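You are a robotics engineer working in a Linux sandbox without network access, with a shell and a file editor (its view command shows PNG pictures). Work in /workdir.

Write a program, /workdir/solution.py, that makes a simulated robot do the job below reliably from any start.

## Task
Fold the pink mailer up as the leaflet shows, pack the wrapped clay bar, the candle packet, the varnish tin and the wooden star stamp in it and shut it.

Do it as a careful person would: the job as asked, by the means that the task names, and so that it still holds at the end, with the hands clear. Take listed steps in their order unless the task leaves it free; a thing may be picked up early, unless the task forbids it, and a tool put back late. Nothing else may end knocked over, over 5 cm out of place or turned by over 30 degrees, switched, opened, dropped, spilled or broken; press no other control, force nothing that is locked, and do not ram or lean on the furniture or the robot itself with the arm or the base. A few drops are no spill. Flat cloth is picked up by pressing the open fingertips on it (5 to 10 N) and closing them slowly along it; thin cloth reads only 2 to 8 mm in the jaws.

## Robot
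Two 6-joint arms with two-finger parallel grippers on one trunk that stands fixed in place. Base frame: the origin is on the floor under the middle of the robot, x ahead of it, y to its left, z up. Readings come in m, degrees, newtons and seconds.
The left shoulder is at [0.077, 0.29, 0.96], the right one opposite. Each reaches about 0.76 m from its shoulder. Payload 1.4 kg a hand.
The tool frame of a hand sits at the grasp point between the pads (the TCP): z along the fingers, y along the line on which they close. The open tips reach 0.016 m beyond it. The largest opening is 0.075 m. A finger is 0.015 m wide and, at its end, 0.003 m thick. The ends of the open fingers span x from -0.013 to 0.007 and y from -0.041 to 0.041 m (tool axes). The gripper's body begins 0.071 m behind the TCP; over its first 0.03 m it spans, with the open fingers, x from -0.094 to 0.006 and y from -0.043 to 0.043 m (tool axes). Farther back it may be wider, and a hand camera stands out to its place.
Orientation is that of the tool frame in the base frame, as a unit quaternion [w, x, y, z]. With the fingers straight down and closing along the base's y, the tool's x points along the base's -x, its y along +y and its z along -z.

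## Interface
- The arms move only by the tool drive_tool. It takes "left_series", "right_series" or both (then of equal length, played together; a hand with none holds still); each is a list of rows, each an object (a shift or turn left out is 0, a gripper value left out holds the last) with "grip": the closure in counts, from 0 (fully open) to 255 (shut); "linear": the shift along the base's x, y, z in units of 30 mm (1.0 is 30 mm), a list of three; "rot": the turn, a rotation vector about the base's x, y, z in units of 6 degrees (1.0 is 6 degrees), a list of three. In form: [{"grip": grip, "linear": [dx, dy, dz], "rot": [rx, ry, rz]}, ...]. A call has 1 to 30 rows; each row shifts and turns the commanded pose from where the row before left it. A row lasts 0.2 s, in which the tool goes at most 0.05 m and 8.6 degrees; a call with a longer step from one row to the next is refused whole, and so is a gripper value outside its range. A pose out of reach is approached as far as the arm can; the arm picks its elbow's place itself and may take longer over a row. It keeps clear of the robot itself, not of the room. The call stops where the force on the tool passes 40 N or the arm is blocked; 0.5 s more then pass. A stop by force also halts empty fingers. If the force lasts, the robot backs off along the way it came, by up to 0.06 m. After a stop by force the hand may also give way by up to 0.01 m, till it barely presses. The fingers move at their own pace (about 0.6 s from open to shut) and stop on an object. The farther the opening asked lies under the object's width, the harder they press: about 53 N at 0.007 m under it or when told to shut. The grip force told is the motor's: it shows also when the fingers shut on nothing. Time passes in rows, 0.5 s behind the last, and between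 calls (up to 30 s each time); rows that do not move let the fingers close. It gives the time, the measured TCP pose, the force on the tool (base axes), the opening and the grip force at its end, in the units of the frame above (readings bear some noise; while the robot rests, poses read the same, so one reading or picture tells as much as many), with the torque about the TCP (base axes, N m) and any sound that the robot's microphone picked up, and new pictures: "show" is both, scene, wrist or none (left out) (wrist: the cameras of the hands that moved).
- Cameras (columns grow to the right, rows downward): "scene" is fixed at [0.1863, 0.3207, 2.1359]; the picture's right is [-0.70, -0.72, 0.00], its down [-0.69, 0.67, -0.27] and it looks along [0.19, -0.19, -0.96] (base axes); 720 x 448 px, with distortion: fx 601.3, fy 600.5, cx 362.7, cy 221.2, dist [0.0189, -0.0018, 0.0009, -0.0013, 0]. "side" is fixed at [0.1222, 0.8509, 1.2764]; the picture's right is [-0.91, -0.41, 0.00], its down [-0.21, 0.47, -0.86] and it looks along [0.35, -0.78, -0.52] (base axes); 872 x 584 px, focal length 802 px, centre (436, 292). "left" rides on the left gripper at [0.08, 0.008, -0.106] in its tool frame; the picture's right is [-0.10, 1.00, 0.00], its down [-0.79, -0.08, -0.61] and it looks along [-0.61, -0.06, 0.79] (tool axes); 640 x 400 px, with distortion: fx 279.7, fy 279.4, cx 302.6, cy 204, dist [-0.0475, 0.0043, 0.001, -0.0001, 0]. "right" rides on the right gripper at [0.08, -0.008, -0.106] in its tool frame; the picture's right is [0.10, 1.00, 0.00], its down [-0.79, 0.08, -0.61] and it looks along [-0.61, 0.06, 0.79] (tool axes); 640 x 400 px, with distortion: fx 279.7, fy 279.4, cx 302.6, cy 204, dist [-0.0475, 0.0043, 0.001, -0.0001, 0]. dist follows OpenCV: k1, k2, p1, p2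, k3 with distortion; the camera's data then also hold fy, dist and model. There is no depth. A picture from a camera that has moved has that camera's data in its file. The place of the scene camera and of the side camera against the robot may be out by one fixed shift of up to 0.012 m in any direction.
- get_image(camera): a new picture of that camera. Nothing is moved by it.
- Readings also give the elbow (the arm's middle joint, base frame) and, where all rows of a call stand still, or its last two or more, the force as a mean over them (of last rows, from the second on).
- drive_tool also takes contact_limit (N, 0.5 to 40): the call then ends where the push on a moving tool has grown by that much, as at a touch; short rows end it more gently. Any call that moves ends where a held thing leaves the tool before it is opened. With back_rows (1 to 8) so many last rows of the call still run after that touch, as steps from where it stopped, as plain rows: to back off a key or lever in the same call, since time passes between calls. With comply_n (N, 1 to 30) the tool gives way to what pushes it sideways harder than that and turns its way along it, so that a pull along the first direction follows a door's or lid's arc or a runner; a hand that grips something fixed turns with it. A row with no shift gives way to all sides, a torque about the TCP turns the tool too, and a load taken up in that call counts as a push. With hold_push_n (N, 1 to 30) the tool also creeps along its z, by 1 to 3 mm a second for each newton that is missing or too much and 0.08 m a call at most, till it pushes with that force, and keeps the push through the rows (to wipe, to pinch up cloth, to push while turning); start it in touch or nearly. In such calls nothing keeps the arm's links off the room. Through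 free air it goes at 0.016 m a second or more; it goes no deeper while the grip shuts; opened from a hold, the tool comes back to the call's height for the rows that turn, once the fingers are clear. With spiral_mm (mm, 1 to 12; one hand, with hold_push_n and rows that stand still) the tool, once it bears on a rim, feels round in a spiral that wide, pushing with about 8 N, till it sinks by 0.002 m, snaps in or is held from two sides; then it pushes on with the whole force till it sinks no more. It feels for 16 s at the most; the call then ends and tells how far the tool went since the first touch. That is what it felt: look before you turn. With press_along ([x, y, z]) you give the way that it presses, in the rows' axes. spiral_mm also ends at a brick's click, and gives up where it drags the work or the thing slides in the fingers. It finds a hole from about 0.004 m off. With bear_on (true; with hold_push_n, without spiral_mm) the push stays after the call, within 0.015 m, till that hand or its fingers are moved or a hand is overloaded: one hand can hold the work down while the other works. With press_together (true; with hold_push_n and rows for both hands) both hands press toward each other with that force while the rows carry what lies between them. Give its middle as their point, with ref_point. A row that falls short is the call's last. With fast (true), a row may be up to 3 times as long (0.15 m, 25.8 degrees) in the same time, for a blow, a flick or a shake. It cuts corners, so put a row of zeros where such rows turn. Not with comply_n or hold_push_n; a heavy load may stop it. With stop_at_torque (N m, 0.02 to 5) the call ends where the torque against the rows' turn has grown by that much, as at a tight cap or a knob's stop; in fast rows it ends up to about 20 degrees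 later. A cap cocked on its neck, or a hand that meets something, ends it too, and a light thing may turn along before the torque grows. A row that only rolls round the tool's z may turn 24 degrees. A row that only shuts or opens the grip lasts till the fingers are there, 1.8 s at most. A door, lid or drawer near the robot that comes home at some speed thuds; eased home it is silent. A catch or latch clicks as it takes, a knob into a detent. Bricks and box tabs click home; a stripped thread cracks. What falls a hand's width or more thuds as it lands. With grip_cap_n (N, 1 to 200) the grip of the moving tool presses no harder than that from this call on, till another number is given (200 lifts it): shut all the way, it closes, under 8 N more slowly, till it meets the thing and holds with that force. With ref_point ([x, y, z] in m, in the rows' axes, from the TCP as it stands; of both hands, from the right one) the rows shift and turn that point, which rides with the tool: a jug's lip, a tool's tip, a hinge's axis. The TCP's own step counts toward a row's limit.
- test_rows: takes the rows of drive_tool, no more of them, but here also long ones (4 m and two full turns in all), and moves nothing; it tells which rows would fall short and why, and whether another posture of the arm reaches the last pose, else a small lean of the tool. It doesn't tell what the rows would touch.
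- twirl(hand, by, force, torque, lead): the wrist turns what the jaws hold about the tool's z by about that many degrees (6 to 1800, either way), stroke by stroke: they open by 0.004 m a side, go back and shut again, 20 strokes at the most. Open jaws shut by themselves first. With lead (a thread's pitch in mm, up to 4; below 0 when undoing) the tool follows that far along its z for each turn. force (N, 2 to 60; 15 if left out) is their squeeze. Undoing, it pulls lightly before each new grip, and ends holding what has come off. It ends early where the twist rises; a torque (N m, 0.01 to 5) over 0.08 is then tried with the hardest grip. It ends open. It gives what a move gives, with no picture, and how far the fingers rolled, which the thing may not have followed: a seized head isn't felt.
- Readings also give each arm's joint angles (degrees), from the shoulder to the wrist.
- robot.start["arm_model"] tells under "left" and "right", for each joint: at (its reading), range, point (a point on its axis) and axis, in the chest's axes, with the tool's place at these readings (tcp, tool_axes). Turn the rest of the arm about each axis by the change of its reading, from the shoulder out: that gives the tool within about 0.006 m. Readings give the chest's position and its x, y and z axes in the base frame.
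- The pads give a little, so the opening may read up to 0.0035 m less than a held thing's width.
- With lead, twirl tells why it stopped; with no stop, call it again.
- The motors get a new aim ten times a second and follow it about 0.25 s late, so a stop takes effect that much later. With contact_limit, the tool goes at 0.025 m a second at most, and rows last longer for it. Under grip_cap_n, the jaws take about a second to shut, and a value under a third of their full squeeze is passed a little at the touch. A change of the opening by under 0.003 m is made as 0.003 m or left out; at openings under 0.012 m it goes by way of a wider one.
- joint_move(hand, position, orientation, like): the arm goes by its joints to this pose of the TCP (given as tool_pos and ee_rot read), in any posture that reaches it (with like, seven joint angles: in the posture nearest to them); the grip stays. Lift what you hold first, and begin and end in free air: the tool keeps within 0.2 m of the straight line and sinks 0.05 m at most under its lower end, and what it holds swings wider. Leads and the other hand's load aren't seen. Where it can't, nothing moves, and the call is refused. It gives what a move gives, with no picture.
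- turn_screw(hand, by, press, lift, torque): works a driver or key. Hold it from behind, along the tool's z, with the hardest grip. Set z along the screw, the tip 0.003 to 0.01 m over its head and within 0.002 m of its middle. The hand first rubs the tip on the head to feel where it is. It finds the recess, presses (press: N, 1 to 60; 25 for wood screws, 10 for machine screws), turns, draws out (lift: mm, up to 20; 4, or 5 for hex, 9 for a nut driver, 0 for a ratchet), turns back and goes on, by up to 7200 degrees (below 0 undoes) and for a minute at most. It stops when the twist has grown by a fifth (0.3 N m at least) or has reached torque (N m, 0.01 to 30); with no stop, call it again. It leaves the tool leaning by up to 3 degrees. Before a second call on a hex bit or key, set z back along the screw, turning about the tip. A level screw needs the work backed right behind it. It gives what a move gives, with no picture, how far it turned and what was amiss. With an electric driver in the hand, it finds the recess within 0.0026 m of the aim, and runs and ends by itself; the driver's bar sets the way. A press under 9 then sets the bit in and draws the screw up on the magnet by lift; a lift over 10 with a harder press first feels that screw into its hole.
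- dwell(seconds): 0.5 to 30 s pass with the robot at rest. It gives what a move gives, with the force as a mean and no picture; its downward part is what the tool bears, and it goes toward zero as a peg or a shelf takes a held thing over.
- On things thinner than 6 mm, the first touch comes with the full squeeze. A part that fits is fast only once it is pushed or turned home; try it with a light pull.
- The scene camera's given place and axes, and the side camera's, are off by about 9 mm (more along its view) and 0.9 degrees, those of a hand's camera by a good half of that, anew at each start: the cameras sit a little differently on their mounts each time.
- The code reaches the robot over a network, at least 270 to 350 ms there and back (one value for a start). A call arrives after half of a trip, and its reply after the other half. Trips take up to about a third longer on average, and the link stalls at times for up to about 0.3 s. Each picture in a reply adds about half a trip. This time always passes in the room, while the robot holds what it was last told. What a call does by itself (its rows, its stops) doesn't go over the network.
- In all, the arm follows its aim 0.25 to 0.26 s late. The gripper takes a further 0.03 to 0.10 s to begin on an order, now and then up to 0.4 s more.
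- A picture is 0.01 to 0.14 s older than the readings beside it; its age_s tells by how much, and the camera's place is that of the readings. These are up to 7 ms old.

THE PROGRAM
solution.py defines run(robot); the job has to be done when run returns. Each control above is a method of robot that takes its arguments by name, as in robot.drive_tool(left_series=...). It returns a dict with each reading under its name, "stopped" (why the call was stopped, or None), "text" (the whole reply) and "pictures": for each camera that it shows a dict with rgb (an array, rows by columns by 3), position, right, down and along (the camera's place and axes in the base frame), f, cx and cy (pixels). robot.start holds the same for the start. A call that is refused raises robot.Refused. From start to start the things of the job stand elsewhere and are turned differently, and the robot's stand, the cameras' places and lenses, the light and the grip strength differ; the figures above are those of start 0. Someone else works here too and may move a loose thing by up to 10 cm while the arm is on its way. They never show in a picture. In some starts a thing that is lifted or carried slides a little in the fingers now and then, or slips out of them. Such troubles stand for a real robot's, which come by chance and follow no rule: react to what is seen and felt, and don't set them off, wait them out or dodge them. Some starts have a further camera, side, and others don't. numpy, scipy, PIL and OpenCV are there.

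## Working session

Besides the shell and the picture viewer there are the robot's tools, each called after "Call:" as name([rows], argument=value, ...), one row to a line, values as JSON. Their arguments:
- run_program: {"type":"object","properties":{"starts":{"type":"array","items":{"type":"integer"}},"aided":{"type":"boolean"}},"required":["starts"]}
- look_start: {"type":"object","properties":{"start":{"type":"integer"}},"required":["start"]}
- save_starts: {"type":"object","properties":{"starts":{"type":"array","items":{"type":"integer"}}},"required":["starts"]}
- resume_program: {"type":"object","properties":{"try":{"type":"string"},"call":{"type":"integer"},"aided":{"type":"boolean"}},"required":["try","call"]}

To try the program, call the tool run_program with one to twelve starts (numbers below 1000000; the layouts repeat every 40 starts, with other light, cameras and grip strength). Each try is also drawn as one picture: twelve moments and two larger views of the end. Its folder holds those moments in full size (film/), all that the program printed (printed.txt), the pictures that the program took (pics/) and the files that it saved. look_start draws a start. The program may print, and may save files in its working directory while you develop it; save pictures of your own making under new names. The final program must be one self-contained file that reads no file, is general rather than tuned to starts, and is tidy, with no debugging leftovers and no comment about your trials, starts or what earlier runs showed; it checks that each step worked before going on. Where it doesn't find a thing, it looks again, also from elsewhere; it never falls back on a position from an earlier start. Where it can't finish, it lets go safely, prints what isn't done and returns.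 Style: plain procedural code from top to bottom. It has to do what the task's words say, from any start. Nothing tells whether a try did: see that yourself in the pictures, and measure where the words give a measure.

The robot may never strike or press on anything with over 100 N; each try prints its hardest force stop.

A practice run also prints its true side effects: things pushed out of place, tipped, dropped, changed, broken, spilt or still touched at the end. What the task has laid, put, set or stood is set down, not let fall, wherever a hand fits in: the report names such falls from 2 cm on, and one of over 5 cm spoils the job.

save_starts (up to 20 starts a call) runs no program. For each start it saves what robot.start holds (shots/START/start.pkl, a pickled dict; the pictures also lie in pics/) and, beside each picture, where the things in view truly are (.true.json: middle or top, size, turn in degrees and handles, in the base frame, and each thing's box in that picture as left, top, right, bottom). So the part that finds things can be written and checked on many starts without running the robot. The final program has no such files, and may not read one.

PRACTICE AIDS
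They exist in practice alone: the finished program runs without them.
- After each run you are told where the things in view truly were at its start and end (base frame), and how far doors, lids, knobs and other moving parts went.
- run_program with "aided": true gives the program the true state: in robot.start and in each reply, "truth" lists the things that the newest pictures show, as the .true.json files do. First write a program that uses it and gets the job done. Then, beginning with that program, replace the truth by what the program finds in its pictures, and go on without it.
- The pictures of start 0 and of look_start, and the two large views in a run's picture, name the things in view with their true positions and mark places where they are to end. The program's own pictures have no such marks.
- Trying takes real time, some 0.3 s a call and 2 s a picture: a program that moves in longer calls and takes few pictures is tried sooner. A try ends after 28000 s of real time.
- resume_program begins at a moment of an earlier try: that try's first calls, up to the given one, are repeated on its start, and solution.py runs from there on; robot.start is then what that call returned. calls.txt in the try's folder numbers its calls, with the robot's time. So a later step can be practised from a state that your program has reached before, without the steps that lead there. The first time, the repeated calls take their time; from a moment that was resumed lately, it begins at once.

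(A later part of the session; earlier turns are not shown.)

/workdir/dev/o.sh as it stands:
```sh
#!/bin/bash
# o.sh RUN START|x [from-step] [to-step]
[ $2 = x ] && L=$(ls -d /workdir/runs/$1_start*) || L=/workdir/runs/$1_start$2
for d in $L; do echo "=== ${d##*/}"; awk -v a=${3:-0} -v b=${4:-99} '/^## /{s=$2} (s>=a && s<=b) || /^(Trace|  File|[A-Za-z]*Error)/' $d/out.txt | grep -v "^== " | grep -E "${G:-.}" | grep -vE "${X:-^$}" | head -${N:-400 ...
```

```bash
cd /workdir && G="Setback|   at|Not done|folded, packed|stopped|Trace|Error" W=200 dev/o.sh 089 x | head -150
```

```text
=== 089_start42
Setback: the candle packet is not where it was put
 at clear_away:2182>park:1412
Setback: the lid has not stayed shut
 at shut_lid:2157
Setback: the lid has not stayed shut
 at shut_lid:2157
Setback: the lid has not stayed shut
 at shut_lid:2157
Setback: the lid has not stayed shut
 at shut_lid:2157
stopped early
=== 089_start43
The mailer is folded, packed and shut.
=== 089_start49
Setback: a finger has landed on the star stamp
 at clear_away:2182>park:1408>pick_up:1352
Setback: a finger has landed on the star stamp
 at clear_away:2182>park:1408>pick_up:1352
 ! 422 drive_tool stopped in row 6 (left hand): the held thing left the tool
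Setback: the jaws have missed the star stamp
 at pack:2206>put_in:1424>pick_up:1356
 ! 594 drive_tool stopped in row 14 (right hand): the arm was blocked
Setback: a move was cut short: stopped in row 14 (right hand): the arm was blocked
 at fold_lid_flaps:2060>bend_tuck:2013
 ! 626 drive_tool stopped in row 15 (right hand): the arm was blocked
Setback: a move was cut short: stopped in row 15 (right hand): the arm was blocked
 at fold_lid_flaps:2060>bend_tuck:2013
stopped early
=== 089_start52
Setback: the candle packet is not where it was put
 at clear_away:2182>park:1412
 ! 361 drive_tool stopped in row 2 (right hand): the force on the tool passed its limit at 40 N 
Setback: a move was cut short: stopped in row 2 (right hand): the force on the tool passed its limit at 40 N 
 at lock_side:1962>squeeze_home:1907
The mailer is folded, packed and shut.
=== 089_start57
Setback: the left grip does not ease
 at lock_side:1962>squeeze_home:1912>grip_lightly:1858
Setback: the lid has not stayed shut
 at shut_lid:2157
 ! 680 drive_tool stopped in row 4 (right hand): the arm was blocked (hand on something outside)
Setback: a move was cut short: stopped in row 4 (right hand): the arm was blocked (hand on something outside)
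 at shut_lid:2147>guide_tuck_in:2115>strive:379
 ! 711 drive_tool stopped in row 3 (right hand): the held thing left the tool
 ! 721 drive_tool stopped in row 3 (right hand): the force on the tool passed its limit at 49 N 
Setback: a move was cut short: stopped in row 3 (right hand): the force on the tool passed its limit at 49 N 
 at shut_lid:2147>guide_tuck_in:2115>strive:379
 ! 757 drive_tool stopped in row 4 (right hand): the force on the tool passed its limit at 52 N 
Setback: a move was cut short: stopped in row 4 (right hand): the force on the tool passed its limit at 52 N 
 at shut_lid:2147>guide_tuck_in:2115>strive:379
stopped early
=== 089_start58
Setback: the left grip does not ease
 at lock_side:1962>squeeze_home:1912>grip_lightly:1858
Setback: the left wing has slipped off the finger
 at fold_lid_flaps:2065>fold_wing:2045
Setback: the left wing has slipped off the finger
 at fold_lid_flaps:2065>fold_wing:2045
Setback: the left wing has slipped off the finger
 at fold_lid_flaps:2065>fold_wing:2045
Setback: the left wing has slipped off the finger
 at fold_lid_flaps:2065>fold_wing:2045
stopped early
=== 089_start64
 ! 581 drive_tool stopped in row 3 (right hand): the held thing left the tool
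The mailer is folded, packed and shut.
=== 089_start67
Setback: the left grip does not ease
 at lock_side:1955>clamp_ears:1869>grip_lightly:1858
Setback: the left grip does not ease
 at lock_side:1955>clamp_ears:1869>grip_lightly:1858
Setback: the left grip does not ease
 at lock_side:1955>clamp_ears:1869>grip_lightly:1858
Setback: the left grip does not ease
 at lock_side:1955>clamp_ears:1869>grip_lightly:1858
Not done: roll and lock the right wall; roll and lock the left wall; pack the clay bar; pack the candle packet; pack the varnish tin; pack the star stamp; see that all four things are in; fold the lid
=== 089_start69
 ! 112 drive_tool stopped in row 25 (left hand): the force on the tool passed its limit at 40 N 
Setback: a move was cut short: stopped in row 25 (left hand): the force on the tool passed its limit at 40 N 
 at lay_blank:2193>slide_blank:1571
 ! 359 drive_tool stopped in row 3 (left hand): the held thing left the tool
 ! 407 drive_tool stopped in row 6 (right hand): the held thing left the tool
Setback: the candle packet is not in sight
 at pack:2208>look_for:1295
Setback: the candle packet is not in sight
 at pack:2199>look_for:1295
Setback: the candle packet is not in sight
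 at pack:2199>look_for:1295
Setback: the candle packet is not in sight
 at pack:2199>look_for:1295
stopped early
=== 089_start72
Setback: a move was cut short: out of reach
 at fold_ears:1835>hold_at_station:1777>hold_by_front:1739>release:1732
Setback: there is no clear way for the right arm
 at fold_ears:1835>hold_at_station:1772>hold_by_front:1742>travel:563
Setback: there is no clear way for the right arm
 at fold_ears:1835>hold_at_station:1772>hold_by_front:1742>travel:563
Setback: there is no clear way for the right arm
 at fold_ears:1835>hold_at_station:1772>hold_by_front:1742>travel:563
Not done: fold the left ears in; roll and lock the right wall; roll and lock the left wall; pack the clay bar; pack the candle packet; pack the varnish tin; pack the star stamp; see that all four thin
=== 089_start74
Setback: a move was cut short: out of reach
 at fold_ears:1835>hold_at_station:1777>hold_by_front:1739>release:1732
Setback: a move was cut short: out of reach
 at lock_side:1956>release:1734
Setback: the right grip does not ease
 at lock_side:1955>clamp_ears:1869>grip_lightly:1858
Setback: a move was cut short: out of reach
 at lock_side:1956>release:1734
Setback: a move was cut short: out of reach
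 at stand_aside:1132>travel:565
stopped early
=== 089_start78
Setback: the left wall's tabs have not gone home
 at lock_side:1966
Setback: the right grip does not ease
 at lock_side:1955>clamp_ears:1869>grip_lightly:1858
Setback: the right grip does not ease
 at lock_side:1955>clamp_ears:1869>grip_lightly:1858
Setback: the right grip does not ease
 at lock_side:1955>clamp_ears:1869>grip_lightly:1858
Not done: roll and lock the left wall; roll and lock the right wall; pack the clay bar; pack the candle packet; pack the varnish tin; pack the star stamp; see that all four things are in; fold the lid
```

```bash
cd /workdir && cat dev/o.sh && wc -l src/* dev/hooks.py
```

```text
#!/bin/bash
# o.sh RUN START|x [from-step] [to-step]
[ $2 = x ] && L=$(ls -d /workdir/runs/$1_start*) || L=/workdir/runs/$1_start$2
for d in $L; do echo "=== ${d##*/}"; awk -v a=${3:-0} -v b=${4:-99} '/^## /{s=$2} (s>=a && s<=b) || /^(Trace|  File|[A-Za-z]*Error)/' $d/out.txt | grep -v "^== " | grep -E "${G:-.}" | grep -vE "${X:-^$}" | head -${N:-400} | sed -E 's/ +/ /g; s/\[ /[/g; s/; the commanded pose.*//; s/\(the readings.*//; s/\. /  /g; s/\.\]/]/g; s/ +/ /g; s/ t0 / /' | cut -c1-${W:-200}; done
   380 src/a_core.py
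   212 src/a_shape.py
   260 src/b_see.py
   104 src/b_things.py
   307 src/c_survey.py
   169 src/c_things.py
   544 src/d_fold.py
   181 src/e_lid.py
   111 src/f_run.py
   149 dev/hooks.py
  2417 total
```

```bash
cd /workdir && cat src/a_core.py
```

```text
"""Fold the pink mailer, pack the four things in it and shut it.

Lengths are in millimetres and angles in degrees throughout. The mailer's own frame has its
origin on the table under the middle of its floor, x to its right wall and y to its lid.
"""
import re
from contextlib import suppress
from itertools import chain as chained, islice, product

import cv2
import numpy as np
from scipy.spatial import cKDTree
from scipy.spatial.distance import cdist

HANDS = ("left", "right")
SIDE = {"left": 1, "right": -1}
TABLE = 740.0
CARD = 3.0
UP = np.array([0.0, 0.0, 1.0])
S = {}


class Setback(Exception):
    """A step has not worked; the text says how."""


def other(hand):
    return HANDS[1 - HANDS.index(hand)]


# ---------------------------------------------------------------- rotations

def turn(vector):
    return cv2.Rodrigues(np.radians(np.asarray(vector, float)))[0]


def turn_of(matrix):
    return np.degrees(cv2.Rodrigues(np.ascontiguousarray(matrix))[0].ravel())


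def about_z(angle):
    return turn([0, 0, angle])


def wrap(angle):
    return (angle + 180) % 360 - 180


def unit(v):
    return np.asarray(v, float) / np.linalg.norm(v)


def bearing(v):
    return np.degrees(np.arctan2(v[1], v[0]))


def square_up(matrix):
    u, _, v = np.linalg.svd(matrix)
    return u @ v


def from_quaternion(q):
    sine = np.linalg.norm(q[1:])
    return turn(np.array(q[1:]) / max(sine, 1e-9) * 2 * np.degrees(np.arctan2(sine, q[0])))


def to_quaternion(matrix):
    v = np.radians(turn_of(matrix))
    angle = max(np.linalg.norm(v), 1e-9)
    return [float(np.cos(angle / 2))] + [float(x) for x in v / angle * np.sin(angle / 2)]


def attitude(heading, pitch=0.0, roll=0.0):
    """Fingers down, heels to the heading; pitch swings the tips there, roll swings them to its left."""
    return about_z(heading) @ turn([roll, 0, 0]) @ turn([0, -pitch, 0]) @ np.diag([-1.0, 1.0, -1.0])


# ---------------------------------------------------------------- the arms

JOINTS = [0, 1, 3, 4, 5, 6]
STIFFNESS = np.array([80.0, 80.0, 80.0, 10.0, 10.0, 10.0])       # N m per radian
DEAD_BAND = np.array([0.25, 1.3, 0.9, 0.9, 0.75, 0.55])          # lag that friction causes
SAG = np.array([0.0, 0.07, 0.1, 0.6, 0.6, 0.0])                  # degrees per N m of weight
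LINK_MASS = np.array([1.47, 0.98, 0.47, 0.4, 0.6])
TIP = np.array([0.0, 0.0, 16.0])
OPEN = 75.0
# Calibration: joint offsets, turn and shift of the base, turn and shift of the hand's camera.
CAL_SPREAD = np.array([1.2, 1.2, 0.8, 2.8, 1.2, 4.0, 0.5, 0.8, 1.0, 7, 5, 2, 0.35, 0.35, 0.35, 5, 5, 5])


def read_joints(hand):
    """The joint angles, refined with the finer reading of the tool's pose."""
    reply = S["reply"]
    place = np.array(reply[hand + "_tool_pos"]) * 1000
    q = np.array(reply[hand + "_joint angles"])[JOINTS]
    finer = solve(S[hand], place, from_quaternion(reply[hand + "_ee_rot"]), q)[0]
    return q + np.clip(finer - q, -0.05, 0.05)


def set_up_arms(robot):
    S.clear()
    S.update(robot=robot, reply=robot.start, box=None, folds={}, items={}, fixtures=np.zeros((1, 3)),
             scene=None, load=None, sightings=[], fingertips={}, heard=[], holder=None)
    chest = np.array(robot.start["chest position"]) * 1000
    for hand in HANDS:
        model = robot.start["arm_model"][hand]
        axis = np.array(model["axis"])[JOINTS]
        S[hand] = arm = dict(
            at=np.array(model["at"])[JOINTS], limits=np.array(model["range"])[JOINTS],
            point=np.array(model["point"])[JOINTS] * 1000 + chest,
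            axis=axis / np.linalg.norm(axis, axis=1)[:, None],
            tcp=np.array(model["tcp"]) * 1000 + chest, axes=square_up(np.array(model["tool_axes"]).T),
            cal=np.zeros(18), dead=DEAD_BAND.copy(), bias=np.zeros(6), drag=np.zeros(6),
            push=np.zeros(6), width=OPEN, lags=[])
        arm["q"] = arm["aim"] = read_joints(hand)
        arm["sent"] = chain(arm, arm["q"])[:2]
        lens = robot.start["pictures"][hand]
        place, axes = arm["sent"]
        arm["mount"] = (axes.T @ (np.array(lens["position"]) * 1000 - place),
                        axes.T @ square_up(np.c_[lens["right"], lens["down"], lens["along"]]))


def chain(arm, q):
    """Place and axes of the TCP by the arm's model, and a point on each joint with its axis."""
    axes, shift = np.eye(3), np.zeros(3)
    points, lines = np.empty((6, 3)), np.empty((6, 3))
    for i in range(6):
        points[i], lines[i] = axes @ arm["point"][i] + shift, axes @ arm["axis"][i]
        axes = axes @ turn(arm["axis"][i] * (q[i] - arm["at"][i]))
        shift = points[i] - axes @ arm["point"][i]
    return axes @ arm["tcp"] + shift, axes @ arm["axes"], points, lines


def solve(arm, place, axes, q):
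    """Joint angles near q that put the model's TCP there, and by how much they miss."""
    q = np.array(q, float)
    for _ in range(40):
        p, a, points, lines = chain(arm, q)
        miss = np.r_[place - p, np.radians(turn_of(axes @ a.T)) * 200]
        if np.linalg.norm(miss) < 0.01:
            break
        jacobian = np.vstack([np.cross(lines, p - points).T, lines.T * 200])
        step = jacobian.T @ np.linalg.solve(jacobian @ jacobian.T + 4 * np.eye(6), miss)
        q += np.degrees(step * min(1, 0.3 / np.abs(step).max()))
    return q, np.linalg.norm(miss)


def sag(arm, q):
    _, axes, p, lines = chain(arm, q)
    centres = np.array([(p[1] + p[2]) / 2, (p[2] + p[3]) / 2, (p[3] + p[4]) / 2, p[4], p[5] + 20 * axes[:, 2]])
    torque = np.zeros(6)
    for j in range(1, 5):
        lever = LINK_MASS[j - 1:] @ (centres[j - 1:] - p[j]) / 1000
        torque[j] = 9.81 * (lever[0] * lines[j, 1] - lever[1] * lines[j, 0])
    return SAG * torque


BASE_PIVOT = np.array([430.0, 0.0, TABLE])


def true_pose(arm, q, cal=None):
    """Where the fingertips truly are at these readings, and the tool's axes."""
    cal = arm["cal"] if cal is None else cal
    place, axes = chain(arm, q + cal[:6] + sag(arm, q))[:2]
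    base = turn(cal[6:9])
    return base @ (place + axes @ TIP - BASE_PIVOT) + BASE_PIVOT + cal[9:12], base @ axes


def camera_pose(arm, q, cal=None):
    cal = arm["cal"] if cal is None else cal
    tip, axes = true_pose(arm, q, cal)
    return tip + axes @ (arm["mount"][0] + cal[15:18] - TIP), axes @ turn(cal[12:15]) @ arm["mount"][1]


def joints_for(arm, tip, axes, near=None):
    """The readings at which the fingertips are truly there, and the room left to the joints' ends."""
    cal = arm["cal"]
    base = turn(cal[6:9])
    axes = base.T @ axes
    place = base.T @ (tip - BASE_PIVOT - cal[9:12]) + BASE_PIVOT - axes @ TIP
    if near is None:
        wrist = place - axes @ [44.0, 0.0, 166.0] - arm["point"][0]
        bearing = np.degrees(np.arctan2(wrist[1], wrist[0]))
        heel = np.degrees(np.arctan2(-axes[1, 0], -axes[0, 0]))
        near = np.array([bearing * arm["axis"][0, 2], 45.0, 95.0, 30.0, 90.0, 0.0])
        near[5] = -wrap(heel - bearing) * arm["axis"][0, 2]
    q, miss = solve(arm, place, axes, near)
    q = q - cal[:6] - sag(arm, q - cal[:6])
    room = np.minimum(q - arm["limits"][:, 0], arm["limits"][:, 1] - q)
    room[2] -= 4
    return q, room.min() if miss < 0.1 else -90.0


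def tip_now(hand):
    return true_pose(S[hand], read_joints(hand))


def tip_meant(hand):
    return true_pose(S[hand], S[hand]["q"])


# ---------------------------------------------------------------- moving

def to(tip=None, axes=None, width=None, push=(0, 0, 0), free=False, step=None):
    """A waypoint: place of the fingertips, tool axes, opening, and the force that the tips are to exert
    (with the torque about them, where there are six numbers).

    A free waypoint is reached by any clear way rather than along a line; step is its own pace."""
    return dict(tip=tip, axes=axes, width=width, push=np.r_[push, np.zeros(6 - len(push))], free=free, step=step)


def yield_of(arm, q, push):
    """How far the joints give under a force at the fingertips."""
    place, axes, points, lines = chain(arm, q)
    return np.degrees((np.cross(lines, place + axes @ TIP - points) @ push[:3] + lines @ push[3:]) / 1000 / STIFFNESS)


def plan_leg(arm, start, goal, count):
    """The rows of one leg: joint angles, force and opening for each."""
    q, push, width = start
    tip, axes = true_pose(arm, q)
    end_tip = tip if goal["tip"] is None else np.asarray(goal["tip"], float)
    end_axes = axes if goal["axes"] is None else goal["axes"]
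    width = width if goal["width"] is None else goal["width"]
    swing = turn_of(end_axes @ axes.T)
    rows = []
    for k in np.arange(1, count + 1) / count:
        q, room = joints_for(arm, tip + (end_tip - tip) * k, turn(swing * k) @ axes, q)
        if room < 0:
            raise Setback("a pose that the job needs is out of reach")
        rows.append((q, push + (goal["push"] - push) * k, width))
    return rows


def leg_length(arm, start, goal, step, swing):
    poses = [true_pose(arm, start[0])] + [true_pose(arm, row[0]) for row in plan_leg(arm, start, goal, 3)]
    far = max(np.linalg.norm(b[0] - a[0]) for a, b in zip(poses, poses[1:])) * 3
    wide = max(np.linalg.norm(turn_of(b[1] @ a[1].T)) for a, b in zip(poses, poses[1:])) * 3
    firm = np.linalg.norm((goal["push"] - start[1])[:3]) / 4
    return int(np.ceil(max(far / (goal["step"] or step), wide / swing, firm, 1) - 1e-6))


def move(left=None, right=None, step=30.0, swing=7.0, rest=0, show=None, **options):
    """Take one or both hands through their waypoints together; step and swing are the pace of a row."""
    ways = {hand: way if isinstance(way, list) else [way]
            for hand, way in zip(HANDS, (left, right)) if way is not None}
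    for hand in list(ways):
        if ways[hand][0]["free"]:
            travel(hand, ways[hand][0], show if len(ways[hand]) == 1 else None)
            ways[hand] = ways[hand][1:]
    ways = {hand: way for hand, way in ways.items() if way}
    if not ways:
        return
    plans = {hand: [(S[hand]["q"], S[hand]["push"], S[hand]["width"])] for hand in ways}
    for leg in range(max(map(len, ways.values()))):
        goals = {hand: way[leg] if leg < len(way) else to(push=way[-1]["push"]) for hand, way in ways.items()}
        count = max(leg_length(S[hand], plans[hand][-1], goals[hand], step, swing) for hand in ways)
        for hand in ways:
            plans[hand] += plan_leg(S[hand], plans[hand][-1], goals[hand], count)
    aims = {hand: [aim_for(S[hand], *row) for row in plan[1:] + plan[-1:] * rest] for hand, plan in plans.items()}
    send(aims, show, **options)


def aim_for(arm, q, push, width):
    """The pose to command so that the soft joints come to q against friction and the force."""
    arm["drag"] = np.clip(arm["drag"] + (q - arm["q"]) / 0.15, -1, 1)
    arm.update(q=q, push=push, width=width)
    aim = q + arm["drag"] * arm["dead"] + arm["bias"] + yield_of(arm, q, push)
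    arm["aim"] = np.clip(aim, arm["limits"][:, 0] + 0.5, arm["limits"][:, 1] - 0.5)
    return chain(arm, arm["aim"])[:2] + (width,)


def send(aims, show=None, **options):
    """Command the poses in turn."""
    series, leads_to = {hand: [] for hand in aims}, []
    for k, poses in enumerate(zip(*aims.values())):
        steps = [(place - S[hand]["sent"][0], turn_of(axes @ S[hand]["sent"][1].T))
                 for hand, (place, axes, _) in zip(aims, poses)]
        parts = int(max(max(np.linalg.norm(d) / 49.5, np.linalg.norm(r) / 8.5) for d, r in steps)) + 1
        leads_to += [k] * parts
        for hand, (place, axes, width), (d, r) in zip(aims, poses, steps):
            series[hand] += [dict(linear=(d / parts / 30).tolist(), rot=(r / parts / 6).tolist(),
                                  grip=int(round(255 * (1 - width / OPEN))))] * parts
            S[hand]["sent"] = (place, axes)
    for first in range(0, len(leads_to), 30):
        extra = dict(show=show) if show and first + 30 >= len(leads_to) else {}
        reply = call("drive_tool", **{hand + "_series": rows[first:first + 30] for hand, rows in series.items()}, **extra, **options)
        lost = re.search(r"row (\d+).*left the tool", reply["text"])
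        if lost:
            last = {hand: S[hand]["sent"] + (S[hand]["width"],) for hand in HANDS}
            for hand in HANDS:
                S[hand]["sent"] = chain(S[hand], read_joints(hand))[:2]
            reached = leads_to[min(first + int(lost[1]), len(leads_to) - 1)]
            for hand in set(HANDS) - set(aims):
                send({hand: [last[hand]] * 2})
            return send({hand: poses[reached:] for hand, poses in aims.items()}, show, **options)
        if reply["stopped"] or "out of reach" in reply["text"]:
            for hand in HANDS:
                take_stock(hand)
            raise Setback("a move was cut short: " + str(reply["stopped"] or "out of reach"))


def call(name, **arguments):
    try:
        reply = getattr(S["robot"], name)(**arguments)
    except S["robot"].Refused as refusal:
        for hand in HANDS:
            take_stock(hand)
        raise Setback("a call was refused: " + str(refusal))
    if "clock" in reply:
        S["reply"] = reply
    S["heard"] += re.findall("click", reply["text"])
    return reply


def drive(hand, way, **pace):
    move(**{hand: way}, **pace)


def opening(hand):
    return S["reply"][hand + "_width"] * 1000


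def squeeze(hand):
    return S["reply"][hand + "_grasp_force"]


def astray(hand):
    return tip_now(hand)[0] - tip_meant(hand)[0]


def insist(holds, fault):
    if not holds:
        raise Setback(fault)


def take_stock(hand):
    """After a move that was cut short, go on from where the arm is."""
    arm = S[hand]
    arm.update(q=read_joints(hand), push=np.zeros(6), drag=np.zeros(6))
    arm["sent"] = chain(arm, arm["q"])[:2]


def anchor(hand):
    """Set the commanded pose outright, in free air, so that the rows count from a known place."""
    arm = S[hand]
    place, axes = chain(arm, arm["q"])[:2]
    like = np.insert(arm["q"], 2, 0.0).tolist()
    call("joint_move", hand=hand, position=(place / 1000).tolist(), orientation=to_quaternion(axes), like=like)
    arm.update(sent=(place, axes), aim=arm["q"].copy(), drag=np.zeros(6))


def learn_friction(hand):
    """Refit each joint's lag from the moves that ended in free air."""
    arm = S[hand]
    arm["lags"].append((arm["drag"].copy(), arm["aim"] - read_joints(hand)))
    drag, lag = (np.array(x) for x in zip(*arm["lags"][-24:]))
    for j in range(6):
        sure = np.abs(drag[:, j]) > 0.99
        rows = np.vstack([np.c_[drag[sure, j], np.ones(sure.sum())], np.eye(2)])
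        arm["dead"][j], arm["bias"][j] = np.linalg.lstsq(rows, np.r_[lag[sure, j], DEAD_BAND[j], 0], rcond=None)[0]


def give_of(arm, q):
    """How far the fingertips give way for each newton, as a matrix."""
    place, axes, points, lines = chain(arm, q)
    levers = np.cross(lines, place + axes @ TIP - points)
    return levers.T @ (levers / STIFFNESS[:, None]) / 1000


def force_short(hand):
    """The further force that would bring the fingertips to where they are meant to be."""
    arm = S[hand]
    return np.linalg.solve(give_of(arm, arm["q"]) + 1.5 * np.eye(3), tip_meant(hand)[0] - tip_now(hand)[0])


def strive(hand, way, more):
    """Go to a waypoint with some more force than it asks; gives what to add at the next one, by how far this falls short."""
    drive(hand, dict(way, push=way["push"] + np.r_[more, 0, 0, 0]), step=6, swing=4, rest=2)
    return more + 0.5 * force_short(hand)
```

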